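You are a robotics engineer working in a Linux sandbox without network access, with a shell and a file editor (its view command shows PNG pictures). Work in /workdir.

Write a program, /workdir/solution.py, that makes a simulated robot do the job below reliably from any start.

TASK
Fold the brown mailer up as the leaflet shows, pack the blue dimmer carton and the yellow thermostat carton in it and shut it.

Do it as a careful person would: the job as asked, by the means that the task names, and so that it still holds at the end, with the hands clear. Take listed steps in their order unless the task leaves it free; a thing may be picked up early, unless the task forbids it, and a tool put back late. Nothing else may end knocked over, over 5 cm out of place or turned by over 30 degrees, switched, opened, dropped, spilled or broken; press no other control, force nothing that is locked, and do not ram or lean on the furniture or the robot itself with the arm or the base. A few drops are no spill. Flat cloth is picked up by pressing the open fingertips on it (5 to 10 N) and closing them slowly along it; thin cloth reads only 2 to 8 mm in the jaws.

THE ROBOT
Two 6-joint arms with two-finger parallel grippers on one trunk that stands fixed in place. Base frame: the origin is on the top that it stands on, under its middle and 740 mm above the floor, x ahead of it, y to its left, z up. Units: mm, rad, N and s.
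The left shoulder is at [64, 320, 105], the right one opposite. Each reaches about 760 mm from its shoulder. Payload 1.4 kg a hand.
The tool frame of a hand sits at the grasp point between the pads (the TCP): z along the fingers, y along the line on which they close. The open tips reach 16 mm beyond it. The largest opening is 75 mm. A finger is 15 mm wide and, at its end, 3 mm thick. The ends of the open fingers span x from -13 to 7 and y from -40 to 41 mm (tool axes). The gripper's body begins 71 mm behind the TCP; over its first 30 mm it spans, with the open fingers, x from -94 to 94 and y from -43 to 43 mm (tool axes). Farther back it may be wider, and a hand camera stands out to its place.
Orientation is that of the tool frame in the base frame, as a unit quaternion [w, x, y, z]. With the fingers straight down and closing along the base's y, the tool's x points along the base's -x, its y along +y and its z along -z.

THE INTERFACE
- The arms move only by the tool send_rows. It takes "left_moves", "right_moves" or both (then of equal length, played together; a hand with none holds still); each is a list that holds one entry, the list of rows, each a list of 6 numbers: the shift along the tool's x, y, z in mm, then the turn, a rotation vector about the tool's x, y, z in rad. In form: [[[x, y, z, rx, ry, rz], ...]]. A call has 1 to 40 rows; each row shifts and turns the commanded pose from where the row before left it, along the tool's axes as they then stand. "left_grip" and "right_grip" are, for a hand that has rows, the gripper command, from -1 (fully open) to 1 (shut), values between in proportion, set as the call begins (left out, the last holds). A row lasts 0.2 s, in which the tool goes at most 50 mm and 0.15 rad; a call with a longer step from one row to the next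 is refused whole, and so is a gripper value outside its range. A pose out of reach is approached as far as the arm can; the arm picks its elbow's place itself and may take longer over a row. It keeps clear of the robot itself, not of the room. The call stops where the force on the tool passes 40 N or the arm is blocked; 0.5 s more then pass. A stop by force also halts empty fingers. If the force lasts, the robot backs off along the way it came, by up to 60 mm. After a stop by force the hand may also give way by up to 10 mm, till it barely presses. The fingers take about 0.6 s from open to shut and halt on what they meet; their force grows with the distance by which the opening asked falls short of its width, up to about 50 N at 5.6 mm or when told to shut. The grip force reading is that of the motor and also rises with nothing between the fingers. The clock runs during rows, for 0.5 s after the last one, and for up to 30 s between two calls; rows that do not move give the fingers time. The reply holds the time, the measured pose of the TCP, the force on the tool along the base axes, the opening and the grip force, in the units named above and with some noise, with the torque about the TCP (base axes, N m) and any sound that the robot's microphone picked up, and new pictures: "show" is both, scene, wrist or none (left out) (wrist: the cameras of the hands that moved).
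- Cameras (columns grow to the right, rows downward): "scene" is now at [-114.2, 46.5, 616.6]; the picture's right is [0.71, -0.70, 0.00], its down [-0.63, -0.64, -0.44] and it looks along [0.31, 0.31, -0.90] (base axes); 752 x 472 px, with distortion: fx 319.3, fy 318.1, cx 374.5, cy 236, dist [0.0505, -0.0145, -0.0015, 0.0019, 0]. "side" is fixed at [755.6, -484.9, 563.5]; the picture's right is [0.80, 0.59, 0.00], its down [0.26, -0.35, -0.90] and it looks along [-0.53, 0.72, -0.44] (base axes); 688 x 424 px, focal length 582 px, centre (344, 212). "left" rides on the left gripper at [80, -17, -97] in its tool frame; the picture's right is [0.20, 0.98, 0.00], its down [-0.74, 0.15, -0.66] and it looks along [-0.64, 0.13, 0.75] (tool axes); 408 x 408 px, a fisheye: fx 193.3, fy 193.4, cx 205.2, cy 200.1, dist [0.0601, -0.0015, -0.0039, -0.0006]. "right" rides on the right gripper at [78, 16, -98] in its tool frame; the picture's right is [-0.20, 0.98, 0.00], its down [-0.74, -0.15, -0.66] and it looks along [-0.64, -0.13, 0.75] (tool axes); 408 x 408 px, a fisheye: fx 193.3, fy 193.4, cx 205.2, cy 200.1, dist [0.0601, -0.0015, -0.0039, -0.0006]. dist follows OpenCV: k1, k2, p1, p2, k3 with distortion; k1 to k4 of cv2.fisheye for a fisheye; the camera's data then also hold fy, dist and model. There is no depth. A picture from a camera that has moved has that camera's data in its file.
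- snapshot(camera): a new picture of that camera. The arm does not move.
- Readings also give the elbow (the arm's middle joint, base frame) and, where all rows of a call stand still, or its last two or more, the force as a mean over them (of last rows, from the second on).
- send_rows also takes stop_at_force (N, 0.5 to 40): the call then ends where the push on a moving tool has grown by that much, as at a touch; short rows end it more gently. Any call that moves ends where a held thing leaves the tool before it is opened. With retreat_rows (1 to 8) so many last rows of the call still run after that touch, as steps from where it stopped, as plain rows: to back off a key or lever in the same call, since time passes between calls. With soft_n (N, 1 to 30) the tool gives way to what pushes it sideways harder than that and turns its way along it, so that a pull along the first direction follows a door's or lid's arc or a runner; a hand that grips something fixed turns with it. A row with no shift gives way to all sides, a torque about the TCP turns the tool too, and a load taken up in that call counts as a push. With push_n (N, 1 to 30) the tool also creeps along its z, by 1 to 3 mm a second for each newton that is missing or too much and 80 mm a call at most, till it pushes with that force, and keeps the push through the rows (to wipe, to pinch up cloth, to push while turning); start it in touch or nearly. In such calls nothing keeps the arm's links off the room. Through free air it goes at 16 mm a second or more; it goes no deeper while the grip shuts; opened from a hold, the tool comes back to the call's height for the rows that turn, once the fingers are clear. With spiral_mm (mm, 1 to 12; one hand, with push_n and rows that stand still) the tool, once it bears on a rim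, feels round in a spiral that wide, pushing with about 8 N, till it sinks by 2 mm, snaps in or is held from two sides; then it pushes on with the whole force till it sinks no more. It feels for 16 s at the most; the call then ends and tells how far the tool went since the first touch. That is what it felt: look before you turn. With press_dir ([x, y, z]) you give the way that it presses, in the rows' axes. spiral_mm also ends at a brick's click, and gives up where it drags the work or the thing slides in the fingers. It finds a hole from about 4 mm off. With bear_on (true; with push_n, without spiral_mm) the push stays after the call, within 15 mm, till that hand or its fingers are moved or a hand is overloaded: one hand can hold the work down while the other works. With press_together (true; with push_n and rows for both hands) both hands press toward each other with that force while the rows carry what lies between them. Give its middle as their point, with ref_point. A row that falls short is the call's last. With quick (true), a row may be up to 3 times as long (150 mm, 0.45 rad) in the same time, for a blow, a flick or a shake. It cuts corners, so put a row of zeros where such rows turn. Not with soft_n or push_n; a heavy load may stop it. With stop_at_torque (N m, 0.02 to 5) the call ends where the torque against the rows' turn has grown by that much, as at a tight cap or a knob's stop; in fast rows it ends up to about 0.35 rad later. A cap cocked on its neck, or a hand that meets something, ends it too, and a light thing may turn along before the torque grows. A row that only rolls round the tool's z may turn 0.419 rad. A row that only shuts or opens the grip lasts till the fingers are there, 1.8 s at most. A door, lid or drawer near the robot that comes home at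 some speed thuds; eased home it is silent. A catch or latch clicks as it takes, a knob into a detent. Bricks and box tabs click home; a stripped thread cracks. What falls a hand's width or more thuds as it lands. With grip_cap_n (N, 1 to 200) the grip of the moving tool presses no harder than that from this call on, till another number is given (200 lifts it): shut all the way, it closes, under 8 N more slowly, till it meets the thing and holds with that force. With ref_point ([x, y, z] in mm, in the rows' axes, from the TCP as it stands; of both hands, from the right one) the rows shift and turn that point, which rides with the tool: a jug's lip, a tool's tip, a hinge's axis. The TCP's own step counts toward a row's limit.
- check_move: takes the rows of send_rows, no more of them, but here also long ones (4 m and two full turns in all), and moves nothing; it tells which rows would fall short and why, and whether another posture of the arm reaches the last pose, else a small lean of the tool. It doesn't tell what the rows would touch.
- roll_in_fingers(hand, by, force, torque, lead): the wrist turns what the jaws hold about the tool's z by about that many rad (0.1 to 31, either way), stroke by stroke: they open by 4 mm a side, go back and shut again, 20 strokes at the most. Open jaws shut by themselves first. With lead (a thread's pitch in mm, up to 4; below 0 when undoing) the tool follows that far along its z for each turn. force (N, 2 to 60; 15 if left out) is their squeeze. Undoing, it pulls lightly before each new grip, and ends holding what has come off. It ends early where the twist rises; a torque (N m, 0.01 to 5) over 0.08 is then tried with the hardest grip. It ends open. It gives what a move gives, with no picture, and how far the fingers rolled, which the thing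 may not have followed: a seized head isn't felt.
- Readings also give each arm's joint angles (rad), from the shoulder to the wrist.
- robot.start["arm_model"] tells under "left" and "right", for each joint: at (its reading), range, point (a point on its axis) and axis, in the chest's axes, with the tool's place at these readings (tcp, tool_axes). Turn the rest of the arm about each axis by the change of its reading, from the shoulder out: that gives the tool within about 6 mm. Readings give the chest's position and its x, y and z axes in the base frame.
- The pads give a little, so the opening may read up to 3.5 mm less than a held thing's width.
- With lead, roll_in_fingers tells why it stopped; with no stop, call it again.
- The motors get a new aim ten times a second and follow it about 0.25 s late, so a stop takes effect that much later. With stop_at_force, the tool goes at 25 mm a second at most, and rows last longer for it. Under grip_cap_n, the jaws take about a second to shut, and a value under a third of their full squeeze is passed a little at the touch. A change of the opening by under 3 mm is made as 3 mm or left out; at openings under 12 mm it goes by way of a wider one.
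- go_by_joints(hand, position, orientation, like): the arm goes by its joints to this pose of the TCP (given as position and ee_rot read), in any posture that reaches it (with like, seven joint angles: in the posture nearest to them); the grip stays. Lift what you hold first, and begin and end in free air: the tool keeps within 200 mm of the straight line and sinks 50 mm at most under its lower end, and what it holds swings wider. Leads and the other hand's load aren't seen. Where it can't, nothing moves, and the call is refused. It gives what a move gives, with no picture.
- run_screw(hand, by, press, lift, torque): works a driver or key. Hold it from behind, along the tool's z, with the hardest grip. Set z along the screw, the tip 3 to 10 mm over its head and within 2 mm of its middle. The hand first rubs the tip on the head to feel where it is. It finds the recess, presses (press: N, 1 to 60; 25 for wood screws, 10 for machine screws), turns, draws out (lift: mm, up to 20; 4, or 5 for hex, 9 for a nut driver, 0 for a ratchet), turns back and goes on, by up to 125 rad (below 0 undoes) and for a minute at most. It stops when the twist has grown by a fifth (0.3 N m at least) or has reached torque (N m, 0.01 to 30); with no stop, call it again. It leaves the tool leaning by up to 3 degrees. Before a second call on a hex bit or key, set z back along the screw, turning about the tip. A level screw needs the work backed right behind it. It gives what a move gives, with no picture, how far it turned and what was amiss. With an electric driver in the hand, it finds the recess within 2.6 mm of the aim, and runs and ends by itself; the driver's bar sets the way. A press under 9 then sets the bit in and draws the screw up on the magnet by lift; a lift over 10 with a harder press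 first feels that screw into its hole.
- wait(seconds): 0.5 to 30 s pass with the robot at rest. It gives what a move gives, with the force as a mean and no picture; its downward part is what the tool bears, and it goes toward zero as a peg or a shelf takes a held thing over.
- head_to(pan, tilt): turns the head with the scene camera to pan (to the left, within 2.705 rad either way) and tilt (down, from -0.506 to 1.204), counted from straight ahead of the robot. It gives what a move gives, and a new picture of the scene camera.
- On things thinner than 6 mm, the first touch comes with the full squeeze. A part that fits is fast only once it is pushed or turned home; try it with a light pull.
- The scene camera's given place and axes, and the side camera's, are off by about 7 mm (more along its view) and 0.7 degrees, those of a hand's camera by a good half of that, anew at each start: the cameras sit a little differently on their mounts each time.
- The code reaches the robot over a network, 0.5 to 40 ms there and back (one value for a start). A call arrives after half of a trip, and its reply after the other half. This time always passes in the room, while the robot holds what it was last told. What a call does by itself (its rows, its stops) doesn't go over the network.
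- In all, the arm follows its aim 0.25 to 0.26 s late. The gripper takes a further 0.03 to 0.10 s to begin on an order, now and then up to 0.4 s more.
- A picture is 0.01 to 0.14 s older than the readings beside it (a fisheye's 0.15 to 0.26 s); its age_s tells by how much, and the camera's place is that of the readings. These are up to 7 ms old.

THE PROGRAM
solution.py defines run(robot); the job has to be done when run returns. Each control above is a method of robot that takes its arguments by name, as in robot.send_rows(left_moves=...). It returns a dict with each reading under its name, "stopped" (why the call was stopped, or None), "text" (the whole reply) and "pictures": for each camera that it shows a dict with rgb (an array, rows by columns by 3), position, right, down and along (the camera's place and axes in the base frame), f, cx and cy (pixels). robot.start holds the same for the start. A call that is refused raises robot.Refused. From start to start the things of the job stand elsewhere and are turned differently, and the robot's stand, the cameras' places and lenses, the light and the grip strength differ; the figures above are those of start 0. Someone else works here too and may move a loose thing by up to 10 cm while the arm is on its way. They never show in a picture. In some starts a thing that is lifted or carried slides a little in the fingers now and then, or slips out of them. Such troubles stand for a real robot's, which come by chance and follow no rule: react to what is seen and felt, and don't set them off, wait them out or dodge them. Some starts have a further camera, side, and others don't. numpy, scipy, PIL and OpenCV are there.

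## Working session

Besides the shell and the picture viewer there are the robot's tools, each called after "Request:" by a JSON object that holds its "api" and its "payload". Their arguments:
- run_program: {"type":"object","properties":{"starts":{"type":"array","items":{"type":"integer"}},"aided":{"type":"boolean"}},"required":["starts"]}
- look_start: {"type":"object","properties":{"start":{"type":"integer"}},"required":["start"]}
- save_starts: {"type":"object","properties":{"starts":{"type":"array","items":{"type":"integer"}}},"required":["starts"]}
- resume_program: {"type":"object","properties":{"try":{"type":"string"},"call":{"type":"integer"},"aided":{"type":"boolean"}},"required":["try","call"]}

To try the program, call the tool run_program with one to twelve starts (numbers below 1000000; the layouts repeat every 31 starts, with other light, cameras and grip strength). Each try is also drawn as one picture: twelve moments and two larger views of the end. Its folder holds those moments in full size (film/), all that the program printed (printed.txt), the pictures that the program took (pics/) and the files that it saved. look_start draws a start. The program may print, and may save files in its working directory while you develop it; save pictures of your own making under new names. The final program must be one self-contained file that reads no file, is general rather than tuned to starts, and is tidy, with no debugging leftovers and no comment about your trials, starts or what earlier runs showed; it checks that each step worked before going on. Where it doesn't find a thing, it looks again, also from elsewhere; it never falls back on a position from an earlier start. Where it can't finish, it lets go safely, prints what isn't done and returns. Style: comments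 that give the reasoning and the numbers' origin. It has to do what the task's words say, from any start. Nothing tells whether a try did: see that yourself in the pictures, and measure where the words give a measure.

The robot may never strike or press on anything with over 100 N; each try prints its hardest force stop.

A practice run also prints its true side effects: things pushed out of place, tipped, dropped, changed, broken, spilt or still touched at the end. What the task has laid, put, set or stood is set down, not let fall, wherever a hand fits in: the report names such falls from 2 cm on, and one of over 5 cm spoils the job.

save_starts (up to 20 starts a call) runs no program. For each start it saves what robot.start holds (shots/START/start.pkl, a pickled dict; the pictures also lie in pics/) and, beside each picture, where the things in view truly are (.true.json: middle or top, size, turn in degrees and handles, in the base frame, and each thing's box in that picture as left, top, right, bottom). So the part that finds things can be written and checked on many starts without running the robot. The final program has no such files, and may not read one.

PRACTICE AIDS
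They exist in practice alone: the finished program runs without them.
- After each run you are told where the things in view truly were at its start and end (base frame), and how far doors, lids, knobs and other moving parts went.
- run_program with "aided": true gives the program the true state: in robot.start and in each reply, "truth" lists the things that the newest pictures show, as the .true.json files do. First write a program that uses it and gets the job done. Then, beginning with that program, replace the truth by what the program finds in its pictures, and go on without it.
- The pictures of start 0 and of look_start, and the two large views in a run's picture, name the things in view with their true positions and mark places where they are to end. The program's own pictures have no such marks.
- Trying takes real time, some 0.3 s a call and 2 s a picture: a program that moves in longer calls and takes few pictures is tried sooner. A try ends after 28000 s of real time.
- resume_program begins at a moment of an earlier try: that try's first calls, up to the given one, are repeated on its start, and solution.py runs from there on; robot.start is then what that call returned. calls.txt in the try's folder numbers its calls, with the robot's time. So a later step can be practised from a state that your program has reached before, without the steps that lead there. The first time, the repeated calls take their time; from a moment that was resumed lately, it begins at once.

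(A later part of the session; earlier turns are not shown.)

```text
truly, parts that move: brown mailer right front ear turns from 90 (shut) to 0 (open) degrees: -0 at the start, -71.6 to 150.6 on the way, 89.5 at the end; brown mailer right wall top turns from 90 (shut) to 0 (open) degrees: 0 at the start, -1.4 to 123.2 on the way, 83.7 at the end; brown mailer right outer wall turns from 90 (shut) to 0 (open) degrees: -0 at the start, -0.1 to 90.4 on the way, 89.6 at the end; brown mailer right inner wall turns from 90 (shut) to 0 (open) degrees: 0 at the start, -0.4 to 106.5 on the way, 95.6 at the end; brown mailer front wall turns from 90 (shut) to 0 (open) degrees: 0 at the start, 0 to 159.3 on the way, 89.3 at the end; brown mailer right back ear turns from 90 (shut) to 0 (open) degrees: 0 at the start, -68.4 to 148.9 on the way, 89.5 at the end; brown mailer back wall turns from 90 (shut) to 0 (open) degrees: -0 at the start, -0 to 160.2 on the way, 91 at the end; brown mailer right lid wing turns from 90 (shut) to 0 (open) degrees: 0 at the start, -1.2 to 172 on the way, 103 at the end
The mailer is folded, packed and shut.

start 183: the program ran to its end; ended at 1249 s after 527 calls; force stops 0; side effects: none; picture: runs/101_start183/film.png
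truly, at the start (base frame, mm): brown mailer middle [263.0, 229.0, 2.0], turned 116.0 degrees; blue dimmer carton middle [173.0, 569.0, 19.0], turned -57.0 degrees; brown mailer inside top [259.0, 228.0, 3.0], turned 116.0 degrees; yellow thermostat carton middle [249.0, 617.0, 17.0], turned -57.0 degrees; brown mailer front wall middle [344.0, 269.0, 2.0], turned to 0.0 degrees (shut 90.0, open 0.0); brown mailer left front ear middle [394.0, 165.0, 2.0], turned to -0.0 degrees (shut 90.0, open 0.0); brown mailer right front ear middle [291.0, 373.0, 2.0], turned to -0.0 degrees (shut 90.0, open 0.0); brown mailer left outer wall middle [318.0, 117.0, 2.0], turned to -0.0 degrees (shut 90.0, open 0.0); brown mailer right outer wall middle [207.0, 341.0, 2.0], turned to -0.0 degrees (shut 90.0, open 0.0); brown mailer left wall top middle [334.0, 86.0, 2.0], turned to 0.0 degrees (shut 90.0, open 0.0); brown mailer right wall top middle [192.0, 373.0, 2.0], turned to 0.0 degrees (shut 90.0, open 0.0); brown mailer back wall middle [181.0, 189.0, 2.0], turned to -0.0 degrees (shut 90.0, open 0.0); brown mailer left inner wall middle [349.0, 55.0, 2.0], turned to 0.0 degrees (shut 90.0, open 0.0); brown mailer right inner wall middle [177.0, 403.0, 2.0], turned to 0.0 degrees (shut 90.0, open 0.0); brown mailer left back ear middle [234.0, 86.0, 2.0], turned to 0.0 degrees (shut 90.0, open 0.0); brown mailer right back ear middle [131.0, 294.0, 2.0], turned to 0.0 degrees (shut 90.0, open 0.0)
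truly, at the end (base frame, mm): brown mailer middle [314.0, -4.0, 2.0], turned -98.0 degrees; blue dimmer carton middle [305.0, -34.0, 14.0], turned 173.0 degrees; brown mailer inside top [318.0, -4.0, 3.0], turned -98.0 degrees; yellow thermostat carton middle [313.0, 33.0, 12.0], turned 172.0 degrees; order board middle [211.0, 593.0, 4.0], turned -58.0 degrees; brown mailer right wall top middle [302.0, -93.0, 65.0], turned to 82.0 degrees (shut 90.0, open 0.0); brown mailer right outer wall middle [302.0, -96.0, 33.0], turned to 89.6 degrees (shut 90.0, open 0.0); brown mailer right front ear middle [269.0, -89.0, 32.0], turned to 89.5 degrees (shut 90.0, open 0.0); brown mailer left front ear middle [293.0, 90.0, 32.0], turned to 89.5 degrees (shut 90.0, open 0.0); brown mailer right inner wall middle [303.0, -89.0, 34.0], turned to 97.2 degrees (shut 90.0, open 0.0); brown mailer right back ear middle [334.0, -97.0, 31.0], turned to 89.5 degrees (shut 90.0, open 0.0); brown mailer left wall top middle [326.0, 86.0, 65.0], turned to 82.5 degrees (shut 90.0, open 0.0); brown mailer left outer wall middle [326.0, 89.0, 33.0], turned to 89.6 degrees (shut 90.0, open 0.0); brown mailer right lid wing middle [305.0, -80.0, 39.0], turned to 103.0 degrees (shut 90.0, open 0.0); brown mailer left inner wall middle [325.0, 82.0, 34.0], turned to 96.8 degrees (shut 90.0, open 0.0); brown mailer left lid wing middle [325.0, 73.0, 39.0], turned to 101.0 degrees (shut 90.0, open 0.0)
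truly, parts that move: brown mailer front wall turns from 90 (shut) to 0 (open) degrees: 0 at the start, 0 to 159.4 on the way, 89.4 at the end; brown mailer left front ear turns from 90 (shut) to 0 (open) degrees: -0 at the start, -69.3 to 153.7 on the way, 89.5 at the end; brown mailer right front ear turns from 90 (shut) to 0 (open) degrees: -0 at the start, -72.5 to 151.1 on the way, 89.5 at the end; brown mailer left outer wall turns from 90 (shut) to 0 (open) degrees: -0 at the start, -0.1 to 90.3 on the way, 89.6 at the end; brown mailer right outer wall turns from 90 (shut) to 0 (open) degrees: -0 at the start, -0.1 to 90.4 on the way, 89.6 at the end; brown mailer left wall top turns from 90 (shut) to 0 (open) degrees: 0 at the start, -2.2 to 118.7 on the way, 82.5 at the end; brown mailer right wall top turns from 90 (shut) to 0 (open) degrees: 0 at the start, -2.2 to 132.2 on the way, 82 at the end; brown mailer back wall turns from 90 (shut) to 0 (open) degrees: -0 at the start, -0 to 160 on the way, 91 at the end
The mailer is folded, packed and shut.
```

```bash
cd /workdir; cp solution.py tmp/dev_101.py; cp tmp/solution_098.py solution.py; grep "^##\|#[2-5]\|!!\|EXC" runs/101_*/out.txt | grep -v "held thing\|is folded" | cut -c10-215
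```

```text
start167/out.txt:  !! call 344 roll the left side wall over: stopped in row 2 (left hand): the force on the tool passed its limit at 40 N (the readings are from after the stop); the commanded pose is now th
start167/out.txt:## Backing off: stopped in row 2 (left hand): the force on the tool passed its limit at 40 N (the readings are from after the stop); the commanded pose is now the measured one
start167/out.txt:## Once more: roll the left side wall over
start167/out.txt:== 355 t878 roll the left side wall over #2
start170/out.txt:## Backing off: the hands cannot slide the blank
start170/out.txt:## Backing off: the hands cannot slide the blank
start170/out.txt:## Backing off: the hands cannot slide the blank
start170/out.txt:## Backing off: the hands cannot slide the blank
start170/out.txt:## Once more: roll the left side wall over
start170/out.txt:== 417 t1073 roll the left side wall over #2
start170/out.txt:## Once more: pack the blue dimmer carton
start170/out.txt:== 510 t1276 pack the blue dimmer carton #2
start170/out.txt:## Backing off: the yellow thermostat carton cannot be found
start170/out.txt:## Once more: pack the yellow thermostat carton
start170/out.txt:== 561 t1387 pack the yellow thermostat carton #2
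start170/out.txt:## Backing off: the yellow thermostat carton cannot be found
start170/out.txt:## Once more: pack the yellow thermostat carton
start170/out.txt:== 601 t1479 pack the yellow thermostat carton #3
start170/out.txt:## Once more: fold the wings and the tuck
start170/out.txt:== 690 t1705 fold the wings and the tuck #2
start170/out.txt:## Once more: fold the wings and the tuck
start170/out.txt:== 727 t1803 fold the wings and the tuck #3
start170/out.txt:## Backing off: the fingers missed the wing
start170/out.txt:## Once more: fold the wings and the tuck
start170/out.txt:== 745 t1846 fold the wings and the tuck #4
start170/out.txt:## Once more: fold the wings and the tuck
start170/out.txt:== 782 t1946 fold the wings and the tuck #5
start170/out.txt:## Backing off: could not fold the wings and the tuck
start170/out.txt:## Not done: fold the wings and the tuck; lower the lid; tuck the lid in; press the lid shut
start177/out.txt:  !! call 165 raise the front wall: left hand out of reach, approached as far as the arm can: row 13 (row 13: the arm would meet the robot's body; short by 7.0 mm and 0.052 rad)
start177/out.txt:  !! call 166 raise the front wall: left hand out of reach, approached as far as the arm can: row 1 (row 1: the arm would meet the robot's body; short by 13.0 mm and 0.035 rad)
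start177/out.txt:## Backing off: the fingers came down on the blue dimmer carton
start177/out.txt:## Once more: pack the blue dimmer carton
start177/out.txt:== 472 t1088 pack the blue dimmer carton #2
start177/out.txt:## Backing off: the fingers came down on the blue dimmer carton
start177/out.txt:## Once more: pack the blue dimmer carton
start177/out.txt:== 492 t1126 pack the blue dimmer carton #3
start177/out.txt:## Backing off: the fingers came down on the blue dimmer carton
start177/out.txt:## Once more: pack the blue dimmer carton
start177/out.txt:== 512 t1165 pack the blue dimmer carton #4
start188/out.txt:## Backing off: the hands cannot slide the blank
start188/out.txt:## Backing off: the hands cannot slide the blank
start188/out.txt:## Backing off: the hands cannot slide the blank
start188/out.txt:## Backing off: the hands cannot slide the blank
start188/out.txt:## Backing off: the inner wall does not go down
start188/out.txt:## Once more: roll the right side wall over
start188/out.txt:== 345 t868 roll the right side wall over #2
start188/out.txt:## Backing off: the inner wall does not go down
start188/out.txt:## Once more: roll the right side wall over
start188/out.txt:== 383 t957 roll the right side wall over #3
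start188/out.txt:## Backing off: the inner wall does not go down
start188/out.txt:## Once more: roll the right side wall over
start188/out.txt:== 421 t1044 roll the right side wall over #4
start201/out.txt:## Backing off: the hands cannot slide the blank
start201/out.txt:## Backing off: the hands cannot slide the blank
start201/out.txt:  !! call 391 roll the left side wall over: stopped in row 1 (right hand): the force on the tool passed its limit at 40 N (the readings are from after the stop); the commanded pose is now t
start201/out.txt:## Backing off: stopped in row 1 (right hand): the force on the tool passed its limit at 40 N (the readings are from after the stop); the commanded pose is now the measured one
start201/out.txt:## Once more: roll the left side wall over
start201/out.txt:== 402 t1033 roll the left side wall over #2
start201/out.txt:## Backing off: the yellow thermostat carton cannot be found
start201/out.txt:## Once more: pack the yellow thermostat carton
start201/out.txt:== 532 t1318 pack the yellow thermostat carton #2
start201/out.txt:## Backing off: the yellow thermostat carton cannot be found
start201/out.txt:## Once more: pack the yellow thermostat carton
start201/out.txt:== 572 t1410 pack the yellow thermostat carton #3
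start201/out.txt:## Once more: pack the yellow thermostat carton
start201/out.txt:== 599 t1464 pack the yellow thermostat carton #4
start201/out.txt:## Backing off: the fingers came down on the yellow thermostat carton
start201/out.txt:## Once more: pack the yellow thermostat carton
start201/out.txt:== 624 t1521 pack the yellow thermostat carton #5
start201/out.txt:  !! call 681 fold the wings and the tuck: right hand out of reach, approached as far as the arm can: row 11 (row 11: the arm would meet the robot's body; short by 5.0 mm and 0.052 rad)
start201/out.txt:  !! call 682 fold the wings and the tuck: right hand out of reach, approached as far as the arm can: row 1 (row 1: the arm would meet the robot's body; short by 7.0 mm and 0.087 rad)
start201/out.txt:  !! call 683 fold the wings and the tuck: right hand out of reach, approached as far as the arm can: row 5 (row 5: the arm would meet the robot's body; short by 4.0 mm and 0.052 rad)
start201/out.txt:  !! call 684 fold the wings and the tuck: right hand out of reach, approached as far as the arm can: row 1 (row 1: the arm would meet the robot's body; short by 7.0 mm and 0.087 rad)
start201/out.txt:  !! call 685 fold the wings and the tuck: right hand out of reach, approached as far as the arm can: row 1 (row 1: the arm would meet the robot's body; short by 10.0 mm and 0.105 rad)
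start201/out.txt:## Backing off: a hand does not get on
start201/out.txt:  !! call 689 fold the wings and the tuck: right hand out of reach, approached as far as the arm can: row 4 (row 4: joint 2 at its end (1 is at the shoulder); short by 3.0 mm and 0.052 rad)
start201/out.txt:## Once more: fold the wings and the tuck
start201/out.txt:== 704 t1730 fold the wings and the tuck #2
start208/out.txt:  !! call 165 raise the front wall: left hand out of reach, approached as far as the arm can: row 12 (row 12: the arm would meet the robot's body; short by 6.0 mm and 0.017 rad)
start208/out.txt:  !! call 166 raise the front wall: left hand out of reach, approached as far as the arm can: row 1 (row 1: the arm would meet the robot's body; short by 13.0 mm and 0.052 rad)
start263/out.txt:  !! call 134 raise the front wall: right hand out of reach, approached as far as the arm can: row 9 (row 9: the arm would meet the robot's body; short by 5.0 mm and 0.017 rad)
start263/out.txt:  !! call 136 raise the front wall: right hand out of reach, approached as far as the arm can: row 1 (row 1: the arm would meet the robot's body; short by 15.0 mm and 0.052 rad)
start270/out.txt:  !! call 155 raise the front wall: left hand out of reach, approached as far as the arm can: row 12 (row 12: the arm would meet the robot's body; short by 6.0 mm and 0.017 rad)
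start270/out.txt:  !! call 156 raise the front wall: left hand out of reach, approached as far as the arm can: row 1 (row 1: the arm would meet the robot's body; short by 12.0 mm and 0.052 rad)
start294/out.txt:## Backing off: the hands cannot slide the blank
start294/out.txt:## Backing off: the hands cannot slide the blank
start294/out.txt:  !! call 522 fold the wings and the tuck: right hand out of reach, approached as far as the arm can: row 8 (row 8: the arm would meet the robot's body; short by 3.0 mm and 0.035 rad)
start294/out.txt:  !! call 524 fold the wings and the tuck: right hand out of reach, approached as far as the arm can: row 1 (row 1: the arm would meet the robot's body; short by 5.0 mm and 0.052 rad)
start294/out.txt:  !! call 526 fold the wings and the tuck: right hand out of reach, approached as far as the arm can: row 1 (row 1: the arm would meet the robot's body; short by 9.0 mm and 0.087 rad)
start294/out.txt:  !! call 528 fold the wings and the tuck: right hand out of reach, approached as far as the arm can: row 2 (row 2: the arm would meet the robot's body; short by 7.0 mm and 0.07 rad)
start294/out.txt:  !! call 529 fold the wings and the tuck: right hand out of reach, approached as far as the arm can: row 1 (row 1: the arm would meet the robot's body; short by 12.0 mm and 0.122 rad)
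start294/out.txt:## Backing off: a hand does not get on
start294/out.txt:## Once more: fold the wings and the tuck
start294/out.txt:== 544 t1365 fold the wings and the tuck #2
```

```bash
cd /workdir && cut -c1-170 runs/101_start170/out.txt | grep -v "^   [0-9]* t[0-9]* seen\|^survey\|^[0-9]*       \|held thing" | tail -75
```

```text
== 336 t884 right the long walls #1
350 t927 seen [235.  16.] -80 d0.002 s0.76 e[3.7 0.2] 0.9 f79 b88 fe+86(82) be+84 o+5 t+46(72) i+42(9) fe-84 be-84 o-9 t-46(71) i-42(14)
   plan roll the left side wall over: here inf -> [ 280. -120.  -90.] 0.60 cpu192
359 t954 seen [ 279. -119.] -89 d0.001 s0.98 e[ 4.6 -0.5] 0.6 f76 b84 fe+87(82) be+84 o+4(9) t+47(71) i+41(9) fe-80 be-82 o-14 t-47(71) i-36(14)
== 359 t954 roll the left side wall over #1
417 t1073 seen [ 290. -126.] -93 d0.000 s0.99 e[5.4 0.5] 0.7 f79 b91 fe+86(82) be+84 o+6 t+49(71) i+36(9) fe-82 be-82 o-87 t-80(67) i-80(64)
## Once more: roll the left side wall over
   plan roll the left side wall over: here 0.64 cpu207
== 417 t1073 roll the left side wall over #2
  ~~ call 446 roll the left side wall over: heard: click, click
456 t1159 seen [ 298. -135.] -95 d0.002 s1.00 e[4.8 1.1] 0.1 f87 b91 fe+85 be+88(81) o+7 t+46(70) i+38(9) L[-1]
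   plan roll the right side wall over: here 1.37 -> [310. -80. -90.] 0.50 cpu213
465 t1183 seen [309. -81.] -90 d0.001 s0.94 e[5.  1.1] -0.2 f86 b91 fe+87(82) be+86(81) o+7 t+47(70) i+37(9) L[-1]
== 465 t1183 roll the right side wall over #1
  ~~ call 487 roll the right side wall over: heard: click, click
497 t1250 seen [310. -77.] -90 d0.001 s0.93 e[4.6 1.1] -0.0 f88 b90 L[-1, 1]
   plan pack the blue dimmer carton: here 0.50 cpu221
== 497 t1250 pack the blue dimmer carton #1
   carton blue [398.2 126. ] 318 foot8 w50.0 vs head [1.4 2.9 7.1] [5.2 4. ]
510 t1276 seen [310. -77.] -90 d0.001 s0.93 e[4.8 1.2] -0.1 f87 b90 L[-1, 1]
## Once more: pack the blue dimmer carton
   plan pack the blue dimmer carton: here 0.50 cpu225
== 510 t1276 pack the blue dimmer carton #2
   carton blue [351.8 204.5] 295 foot0 w50.0 vs head [ 0.2  0.4 -0.2] [5.8 4.5]
529 t1316 seen [311. -77.] -90 d0.001 s0.89 e[4.8 0.8] 0.0 f87 b89 w--6(-0) L[-1, 1]
   plan pack the yellow thermostat carton: here 0.50 cpu229
== 529 t1316 pack the yellow thermostat carton #1
## Backing off: the yellow thermostat carton cannot be found
561 t1387 seen [311. -77.] -90 d0.001 s0.89 e[5.2 0.8] 0.0 f87 b89 w--7(-1) L[-1, 1]
## Once more: pack the yellow thermostat carton
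   plan pack the yellow thermostat carton: here 0.50 cpu233
== 561 t1387 pack the yellow thermostat carton #2
## Backing off: the yellow thermostat carton cannot be found
592 t1456 seen [312. -77.] -90 d0.000 s0.89 e[4.9 0.5] -0.4 f87 b90 w--6(-2) L[-1, 1]
## Once more: pack the yellow thermostat carton
   plan pack the yellow thermostat carton: here 0.90 -> [250. -40. -90.] 0.45 cpu238
601 t1479 seen [252. -42.] -89 d0.004 s0.80 e[5.4 1. ] 0.6 f87 b90 w--6(-2) L[-1, 1]
== 601 t1479 pack the yellow thermostat carton #3
   carton yellow [469.7  62.6] 318 foot8 w42.0 vs head [  9.5 -12.5  31.4] [7.7 4.6]
   carton yellow [466.9  65.2] 316 foot8 w42.0 vs head [-2.8  2.7 -2.4] [4.9 7.2]
633 t1548 seen [253. -42.] -89 d0.004 s0.75 e[6. 1.] 0.6 f88 b90 w--6(-1) L[-1, 1]
   plan fold the wings and the tuck: here inf -> [ 280.  -40. -100.] 1.19 cpu255
642 t1578 seen [277. -41.] -100 d0.006 s0.79 e[5.  0.6] 0.2 f88 b90 w--10(-1) L[-1, 1]
== 642 t1578 fold the wings and the tuck #1
681 t1683 seen [286. -43.] -100 d0.009 s0.71 e[4.9 1.4] -0.3 f88 b90 t66 w+103 L[-1, 1]
## Once more: fold the wings and the tuck
   plan fold the wings and the tuck: here 1.30 -> [ 280.  -60. -100.] 0.54 cpu265
690 t1705 seen [280. -58.] -99 d0.003 s0.81 e[5.2 0.7] 0.6 f88 b91 t65 w+104 w-120 L[-1, 1]
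== 690 t1705 fold the wings and the tuck #2
711 t1756 seen [310.  32.] -98 d0.047 s0.57 e[3.8 0.5] 1.7 f88 b96 t35 w+104 w-41(84) L[-1, 1]
714 t1763 seen [310.  32.] -98 d0.048 s0.57 e[4.4 0.9] 1.6 f88 b98 l-7 t37 w+103 w-43 L[-1, 1]
717 t1775 seen [310.  31.] -99 d0.047 s0.57 e[4.1 0.5] 1.4 f88 b100(90) l-11(-1) t38(56) w+104 w-42(84) L[-1, 1]
## Once more: fold the wings and the tuck
   plan fold the wings and the tuck: here inf -> [ 265.  -40. -110.] 0.59 cpu285
727 t1803 seen [263. -35.] -109 d0.006 s0.71 e[ 4.9 -0. ] 0.8 f89 b96 t29(57) w+111(103) w-41 L[-1, 1]
== 727 t1803 fold the wings and the tuck #3
## Backing off: the fingers missed the wing
736 t1823 seen [263. -35.] -110 d0.005 s0.71 e[ 4.  -0.3] 0.5 f89 b96(90) t30(57) w+112(103) w-41 L[-1, 1]
## Once more: fold the wings and the tuck
   plan fold the wings and the tuck: here 0.84 -> [ 295.  -80. -110.] 0.67 cpu295
745 t1846 seen [293. -79.] -109 d0.004 s0.87 e[ 5.5 -0.1] 0.5 f89 b97(90) l-11(-1) t63 w+103 w-117 L[-1, 1]
== 745 t1846 fold the wings and the tuck #4
766 t1897 seen [334.  -0.] -108 d0.039 s0.63 e[4.7 0.8] 1.2 f89 b98 l-13 t63 w+101 w-60 L[-1, 1]
769 t1904 seen [333.  -0.] -108 d0.038 s0.63 e[4.3 0.8] 1.3 f89 b99 l-15 t64 w+102 w-61 L[-1, 1]
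772 t1916 seen [333.  -0.] -108 d0.039 s0.63 e[3.9 0.9] 1.1 f89 b101 l-18(-1) t65(60) w+102 w-61(104) L[-1, 1]
## Once more: fold the wings and the tuck
   plan fold the wings and the tuck: here inf -> [ 325.  -80. -110.] 0.68 cpu315
782 t1946 seen [320. -77.] -109 d0.004 s0.86 e[4.9 0.2] 0.6 f89 b100(90) l-16(-1) t68(63) w+102 w-120 L[-1, 1]
== 782 t1946 fold the wings and the tuck #5
803 t1997 seen [360.  -4.] -104 d0.051 s0.68 e[3.9 0.4] 1.7 f89 b102 l-14 t44 w+102 w-51 L[-1, 1]
806 t2004 seen [360.  -4.] -104 d0.050 s0.68 e[3.6 0.1] 1.9 f89 b105 l-20 t46 w+103 w-51 L[-1, 1]
809 t2015 seen [360.  -4.] -104 d0.050 s0.68 e[3.8 0.2] 1.6 f89 b108 l-24 t47(56) w+104 w-52(104) L[-1, 1]
## Backing off: could not fold the wings and the tuck
## Not done: fold the wings and the tuck; lower the lid; tuck the lid in; press the lid shut
calls 811 t 2022.4 cpu 332 10:48:12
```

View /workdir/runs/101_start170/film.png

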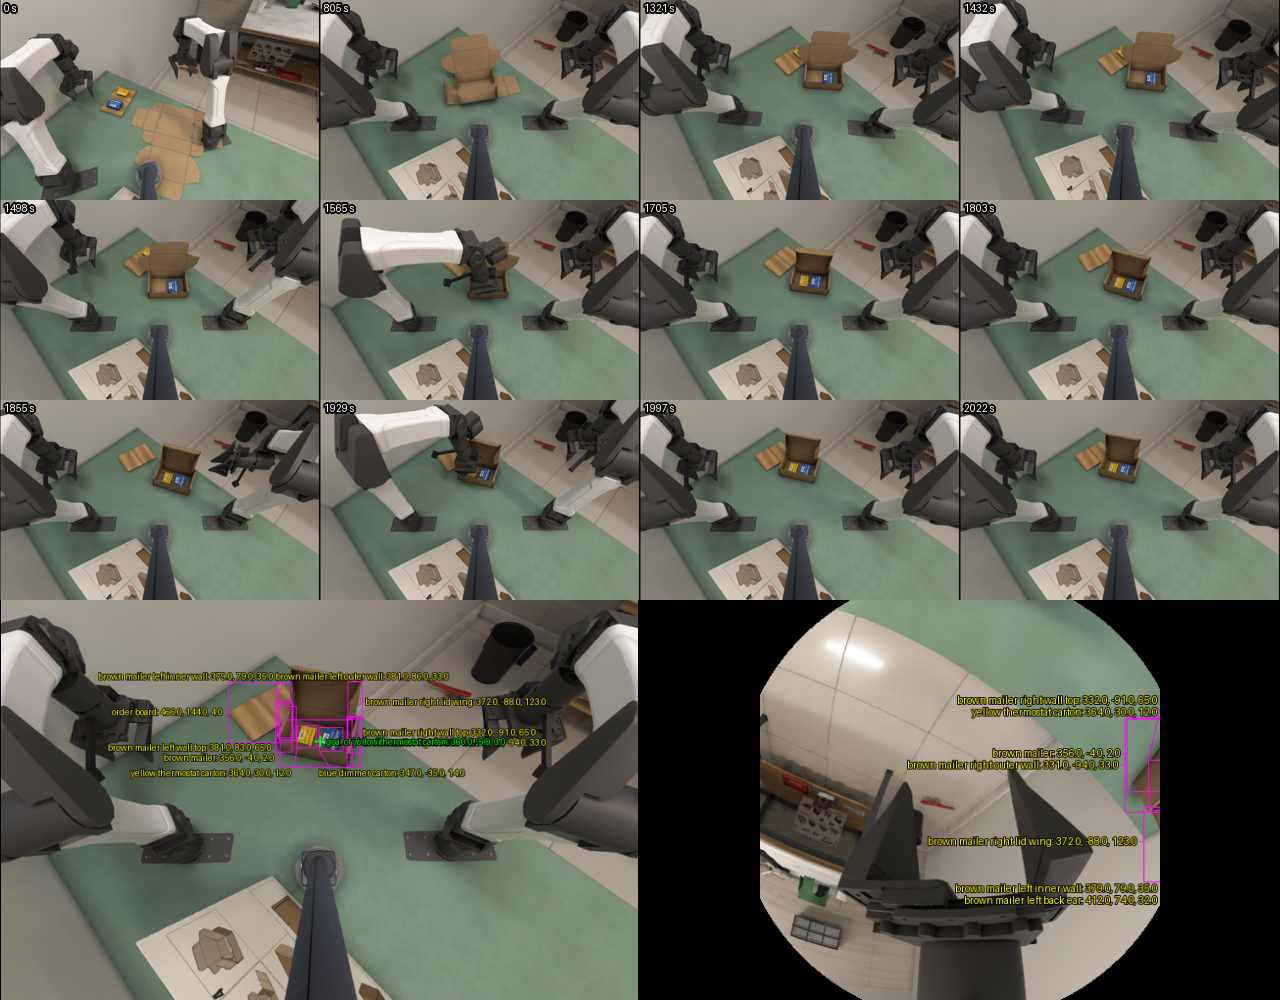

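```bash
cd /workdir && cat src/h_pack*; python3 tmp/lg.py 101_start170 497 545 | cut -c1-200; ls runs/101_start170/pics | grep -v scene | grep png | tail -12 | tr '\n' ' '
```

```text
# ------------------------------------------------------------------ packing

PACKING = (0, None, -90, 25)             # pitched, so that the hand's plate clears the standing lid


def choose_grasp(body, carton):
    """The hand that takes a carton. Close to a shoulder its camera leaves no room to pitch it as for packing; the carton
    is then carried aslant, and swivels level between the pads as it is set down."""
    options = []
    for arm, carton.pose, pitch in product(body.arms, (carton.pose, carton.pose + (0, 0, np.pi)), (25, 12, 0, -12)):
        attitude = (0, None, -90, pitch)
        poses = [Hand(body, arm, carton, 1).pose(z * UP, attitude) for z in (0, 62)]
        joints, leans = zip(*map(arm.nearest, poses))
        gap = min(gap_between(arm.balls(q, 75), body.other(arm).balls()) for q in joints)
        cost = max(leans) - .3 * pitch * RAD - .1 * min(arm.room(poses), .3) + max(0, 60 - gap) / 100
        options.append((cost, arm, carton.pose, attitude))
    _, arm, carton.pose, carton.grasp = min(options, key=lambda option: option[0])
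    return Hand(body, arm, carton, 1)


def take_carton(hand, carton):
    """Grip a carton across its width, 2 mm over what it stands on; that is felt, since it tells how low to set it down."""
    body, low, grasp = hand.body, vec(0, 0, carton.foot + 3), carton.grasp
    hand.follow((low + 42 * UP, grasp), step=15)
    body.touch({hand.arm: hand.pose(low, grasp)}, known=False)
    low = low + hand.miss(low, grasp)[2] * UP
    body.note('landed')
    if low[2] > carton.foot + 15:
        raise Trouble(f'the fingers came down on the {carton.name}')
    hand.go((low + 2 * UP, grasp), rest=0)
    hand.go((low + 2 * UP, grasp), opening=0, rest=7, grip_cap_n=25)
    body.note('gripped')
    if not body.holds(hand.arm, carton.size[0] - 6):
        raise Trouble(f'the fingers missed the {carton.name}')
    hand.arm.load = carton
    hand.go((vec(0, 0, 92 if carton.foot == 3 else 55), grasp), step=15)


def set_down(hand, point, attitude):
    """Lower the hand's carton till it stands at a point, and let go of it."""
    carton, low = hand.arm.load, point + 5 * UP
    lag = hand.follow((low + 76 * UP, attitude), (low + 28 * UP, attitude), step=15) * (1, 1, 0)
    if hand.miss(low + 28 * UP, attitude)[2] < 11:                    # held lightly, it swivels level
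        hand.go((low + lag - 5 * UP, attitude), step=6, rest=3, opening=0, grip_cap_n=8)
    hand.body.note('set')
    if hand.miss(low, attitude)[2] > 14:
        hand.go((low + 85 * UP, attitude), step=15, opening=0, grip_cap_n=25)
        raise Trouble(f'the {carton.name} does not go down')
    hand.go((low + lag - 2 * UP, attitude), opening=carton.size[0] + 9, rest=4, grip_cap_n=200)
    hand.arm.load = None
    hand.go((low + vec(0, -8, 88), attitude), step=18)
497 t1250 head | M=305,-78,-90 fw=89 rfe=90 lfe=90 riw=95 row=90 low=90 rwt=84 lwt=81 liw=99 bw=89 rbe=90 lbe=90 rlw=-1 l=-1 tf=-1  
498 t1254 head |   
499 t1258  | l -204,90,61 e-3,-2,-1 F-2,-2,-0 w74 |   
500 t0 snap |   
501 t1259  | l -205,94,54 e-1,1,1 F-2,-2,-1 w74 |   
502 t1260  | l -205,94,23 e-1,1,4 F5,5,1 w74 |   
503 t1262  | l -205,93,12 e-1,0,11 F2,2,8 w74 |   
504 t1263  | l -207,92,13 e-3,-1,-1 F-1,0,-1 w74 |   
505 t1266  | l -207,93,13 e-3,-1,-1 F-1,-2,-0 w50 g23 |   
506 t1268  | l -208,92,51 e-4,-1,-4 F2,2,-1 w50 g23 |   
507 t1271  | l -227,44,178 e-253,45,80 F-2,-1,-2 w15 |   stopped in row 9 (left hand): the held thing left 
508 t1272 go_b | l -228,44,178 e0,0,0 F6,4,4 w0 |   
509 t1275  |   
510 t1276 head |   
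511 t1280 head |   
512 t1284  | l -283,45,60 e-1,-1,-2 F-1,-1,0 w74 |   
513 t0 snap |   
514 t1285  | l -282,46,47 e0,-1,2 F0,1,1 w74 |   
515 t1286  | l -282,45,12 e0,-2,1 F0,0,2 w74 |   
516 t1288  | l -283,45,3 e0,-2,10 F1,-1,11 w74 |   
517 t1288  | l -283,45,4 e0,-2,-1 F0,-2,-2 w74 |   
518 t1292  | l -283,44,4 e-1,-2,-1 F0,1,-0 w50 g24 |   
519 t1293  | l -283,43,50 e0,-4,-5 F-1,0,-2 w50 g24 |   
520 t1298  | l 25,-4,98 e-1,-3,0 F0,0,-1 w50 g24 |   
521 t1300 head |   
522 t1301  | l 26,5,86 e0,-2,2 F1,-1,-0 w50 g24 |   
523 t1302  | l 25,6,33 e-1,-3,-2 F6,2,2 w50 g24 |   
524 t1305  | l 28,8,10 e1,-2,7 F4,1,5 w50 g8 | M=306,-78,-90 liw=98  
525 t1306  | l 27,8,10 e1,-2,4 F-2,-2,0 w59 |   
526 t1308  | l 26,0,95 e1,1,-1 F-2,-1,-2 w59 |   
527 t1314  |   
528 t1315 head |   
529 t1316 head |   
530 t1321 head |   
531 t1322 go_b |   
532 t1323  |   
533 t1325  |   
534 t1326 head |   
535 t1327 head |   
536 t1334  | l -154,151,64 e-1,-4,2 F0,0,1 w68 |   
537 t0 snap |   
538 t1336  |   
539 t1340  |   
540 t1342 head |   
541 t1343  |   
542 t1345  |   
543 t1346 head |   
544 t1348 head |   
545 t1355  | l -152,154,67 e1,0,5 F0,0,2 w68 | llw=-1 l=-2  
096_right.png 098_right.png 530_left.png 543_left.png 567_left.png 576_left.png 585_left.png 598_left.png 607_left.png 616_left.png 644_left.png 646_left.png 
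```

```bash
cd /workdir && f(){ cut -c1-170 runs/$1/out.txt | grep -v "^   [0-9]* t[0-9]* seen\|^survey\|^[0-9]*       \|held thing" | sed -n "/$2/,/$3/p"; }; f 101_start177 "== .*pack the blue.*#1" "== .*fold the wings"; echo; f 101_start201 "== .*pack the blue.*#1" "== .*fold the wings"; echo; f 101_start188 "plan roll the right" "pack the blue"; python3 tmp/lg.py 101_start177 452 472 | cut -c1-170
```

```text
== 461 t1070 pack the blue dimmer carton #1
   carton blue [ 243.9 -170.5] 301 foot8 w50.0 vs head [-2.3 -0.7  7.1] [-0.1 -1.5]
## Backing off: the fingers came down on the blue dimmer carton
472 t1088 seen [297.  40.] -91 d0.001 s0.86 e[2.6 1. ] -0.5 f88 b89 L[-1, 1]
## Once more: pack the blue dimmer carton
   plan pack the blue dimmer carton: here 0.40 cpu184
== 472 t1088 pack the blue dimmer carton #2
   carton blue [ 244.1 -170.9] 300 foot8 w50.0 vs head [-2.6 -0.8  6.9] [ 0.1 -1.9]
## Backing off: the fingers came down on the blue dimmer carton
483 t1107 seen [296.  40.] -90 d0.001 s0.86 e[2.5 1. ] -0.5 f88 b89 L[-1, 1]
## Once more: pack the blue dimmer carton
   plan pack the blue dimmer carton: here 0.80 -> [ 295.   20. -100.] 0.43 cpu187
492 t1126 seen [295.  22.] -100 d0.000 s0.86 e[2.6 0.5] 0.1 f88 b89 L[-1, 1]
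== 492 t1126 pack the blue dimmer carton #3
   carton blue [ 244.8 -170.4] 301 foot8 w50.0 vs head [-2.  -0.7  6.8] [-0.2 -1.4]
## Backing off: the fingers came down on the blue dimmer carton
503 t1144 seen [294.  22.] -100 d0.001 s0.86 e[2.4 0.6] 0.1 f88 b89 L[-1, 1]
## Once more: pack the blue dimmer carton
   plan pack the blue dimmer carton: here 0.74 -> [250.  40. -90.] 0.45 cpu195
512 t1165 seen [249.  40.] -90 d0.000 s0.87 e[2.1 0.5] 0.3 f88 b89 L[-1, 1]
== 512 t1165 pack the blue dimmer carton #4
   carton blue [ 245.3 -170.5] 301 foot8 w50.0 vs head [-1.7 -0.3  6.2] [ 0.3 -1.5]
531 t1200 seen [251.  39.] -89 d0.003 s0.82 e[2.3 1. ] -0.3 f88 b89 L[-1, 1]
   plan pack the yellow thermostat carton: here 0.45 cpu202
== 531 t1200 pack the yellow thermostat carton #1
   carton yellow [ 277.1 -228.9] 300 foot8 w42.0 vs head [-0.8  0.5  0.2] [ 1.1 -0.9]
550 t1240 seen [252.  40.] -90 d0.004 s0.77 e[3.1 0.9] 0.3 f88 b89 L[-1, 1]
   plan fold the wings and the tuck: here inf -> [310.  40. -80.] 0.54 cpu208
559 t1263 seen [302.  39.] -81 d0.004 s0.78 e[2.4 1.1] 0.1 f87 b90 L[-1, 1]
== 559 t1263 fold the wings and the tuck #1

== 482 t1206 pack the blue dimmer carton #1
   carton blue [398. 124.] 319 foot8 w50.0 vs head [-0.9  1.6  8.7] [3. 3.]
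501 t1248 seen [298. -82.] -90 d0.003 s0.88 e[3.4 1.3] -0.0 f87 b90 L[-1, 1]
   plan pack the yellow thermostat carton: here 0.50 cpu206
== 501 t1248 pack the yellow thermostat carton #1
## Backing off: the yellow thermostat carton cannot be found
532 t1318 seen [299. -82.] -91 d0.003 s0.89 e[3.1 0.8] -0.0 f88 b90 L[-1, 1]
## Once more: pack the yellow thermostat carton
   plan pack the yellow thermostat carton: here 0.51 cpu211
== 532 t1318 pack the yellow thermostat carton #2
## Backing off: the yellow thermostat carton cannot be found
563 t1387 seen [301. -83.] -93 d0.003 s0.90 e[3.4 0.4] 0.2 f87 b89 L[-1, 1]
## Once more: pack the yellow thermostat carton
   plan pack the yellow thermostat carton: here 0.90 -> [250. -40. -90.] 0.45 cpu215
572 t1410 seen [251. -40.] -90 d0.005 s0.79 e[3.4 0.5] 0.4 f87 b90 L[-1, 1]
== 572 t1410 pack the yellow thermostat carton #3
   carton yellow [465.9  62.2] 318 foot8 w42.0 vs head [  6.3 -10.2  30.1] [4.9 1.2]
   carton yellow [464.5  64.2] 318 foot8 w42.0 vs head [-1.3  2.   0.2] [3.5 3.2]
599 t1464 seen [252. -40.] -89 d0.004 s0.79 e[3.7 0.7] 0.5 f87 b91 L[-1, 1]
## Once more: pack the yellow thermostat carton
   plan pack the yellow thermostat carton: here 0.63 cpu223
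== 599 t1464 pack the yellow thermostat carton #4
   carton yellow [433.6  89.5] 318 foot8 w42.0 vs head [-44.1  21.    0.1] [14.6 -2.5]
## Backing off: the fingers came down on the yellow thermostat carton
615 t1499 seen [251. -40.] -90 d0.004 s0.79 e[3.5 0.7] 0.4 f87 b91 L[-1, 1]
## Once more: pack the yellow thermostat carton
   plan pack the yellow thermostat carton: here 1.01 -> [220.   0. -90.] 0.49 cpu227
624 t1521 seen [222.  -0.] -90 d0.022 s0.66 e[3.4 0.6] 0.1 f87 b90 w--16(-1) L[-1, 1]
== 624 t1521 pack the yellow thermostat carton #5
   carton yellow [412.8 101.6] 317 foot8 w42.0 vs head [-20.8  12.1  -1.3] [2.8 3.6]
654 t1586 seen [224.   0.] -90 d0.022 s0.62 e[3.7 0.1] 1.0 f88 b90 w--22(-1) L[-1, 1]
   plan fold the wings and the tuck: here inf -> [ 265.  -40. -100.] 1.59 cpu245
663 t1618 seen [261. -40.] -100 d0.006 s0.78 e[3.4 0.4] -0.2 f88 b90 w--23(-1) L[-1, 1]
== 663 t1618 fold the wings and the tuck #1

   plan roll the right side wall over: here 0.31 cpu162
== 316 t805 roll the right side wall over #1
## Backing off: the inner wall does not go down
345 t868 seen [307.  11.] -90 d0.005 s0.81 e[-0.7 -0.9] 0.0 f84 b90 fe+89(83) be+92 o+56(51) t+39(63) i+35(13) fe-88 be-87(82) o-12 t-45(73) i-42(11)
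## Once more: roll the right side wall over
   plan roll the right side wall over: here 0.34 cpu169
== 345 t868 roll the right side wall over #2
## Backing off: the inner wall does not go down
374 t933 seen [317.  20.] -90 d0.002 s0.81 e[-0.3 -2. ] 0.5 f84 b90 fe+89(83) be+91 o+56(52) t+38(56) i+27(13) fe-90 be-86 o-10 t-46(73) i-41(11)
## Once more: roll the right side wall over
   plan roll the right side wall over: here 0.63 -> [295.   0. -80.] 0.38 cpu176
383 t957 seen [297.   2.] -80 d0.004 s0.82 e[-1.3 -1.5] -0.2 f82 b89 fe+89(83) be+90 o+58(51) t+34(56) i+30(13) fe-87 be-83 o-11 t-47(73) i-39(11)
== 383 t957 roll the right side wall over #3
## Backing off: the inner wall does not go down
412 t1020 seen [303.  13.] -82 d0.003 s0.82 e[-1.1 -1.7] -0.6 f84 b90 fe+90(83) be+91 o+58(52) t+32(52) i+30(15) fe-87 be-85 o-9 t-50(72) i-38(11)
## Once more: roll the right side wall over
   plan roll the right side wall over: here 0.83 -> [340. -20. -90.] 0.42 cpu189
421 t1044 seen [340. -19.] -90 d0.001 s0.73 e[-0.7 -0.5] 0.2 f80 b89 fe+87 be+89 o+55 t+36(52) i+28(15) fe-89 be-86 o-11 t-52(72) i-35(11)
== 421 t1044 roll the right side wall over #4
  ~~ call 450 roll the right side wall over: heard: click, click
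460 t1125 seen [349. -11.] -89 d0.001 s0.71 e[-0.8 -0.8] -0.3 f86 b90 fe-86 be-87 o-11 t-44(72) i-41(11) L[1]
   plan roll the left side wall over: here 0.44 cpu200
== 460 t1125 roll the left side wall over #1
  ~~ call 491 roll the left side wall over: heard: click, click
501 t1200 seen [353. -16.] -90 d0.001 s0.67 e[-0.4 -0.2] -0.2 f87 b90 L[-1, 1]
   plan pack the blue dimmer carton: here 0.45 -> [295.   0. -90.] 0.30 cpu204
452 t1052  | l -96,-15,11 e-3,0,-1 F-1,-1,-2 w30 | r 91,-11,36 e-17,25,28 F1,0,11 w8 g60 | M=294,39,-90 llw=-1 lbe=90 liw=96 lwt=84 low=90 tf=-1 bw=90 lfe=90 fw=90 rbe=90
453 t1053  | l -96,-14,82 e-3,1,-3 F-3,-4,-4 w30 |   
454 t1054  | l -95,-15,77 e-2,1,-1 F2,3,2 w0 |   
455 t1057  | l -95,-15,68 e17,26,31 F-2,-1,19 w0 |   
456 t1059  | l -95,-16,87 e-2,-1,-3 F0,1,-1 w0 |   
457 t1060  | r 89,-13,33 e2,-1,-2 F0,0,-2 w30 | riw=97  
458 t1061  | r 88,-11,87 e1,0,-3 F1,-1,-1 w30 |   
459 t1064  | l=-2 bw=89  
460 t1069  |   
461 t1070 head |   
462 t1074 head |   
463 t1076  | r 210,-47,62 e1,1,-0 F0,1,1 w74 |   
464 t0 snap |   
465 t1078  | r 211,-50,53 e1,0,0 F0,1,-1 w74 |   
466 t1079  | r 210,-49,27 e0,1,8 F-1,1,8 w74 |   
467 t1080  | r 210,-48,27 e1,2,26 F-2,-2,24 w74 |   
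468 t1082  | r 211,-48,28 e0,0,1 F0,-1,0 w74 |   
469 t1083  |   
470 t1085  | r 217,-58,89 e2,1,-1 F1,1,-1 w74 |   
471 t1087  | r 368,6,110 e-1,0,0 F0,-1,-1 w74 |   
472 t1088 head |   
```

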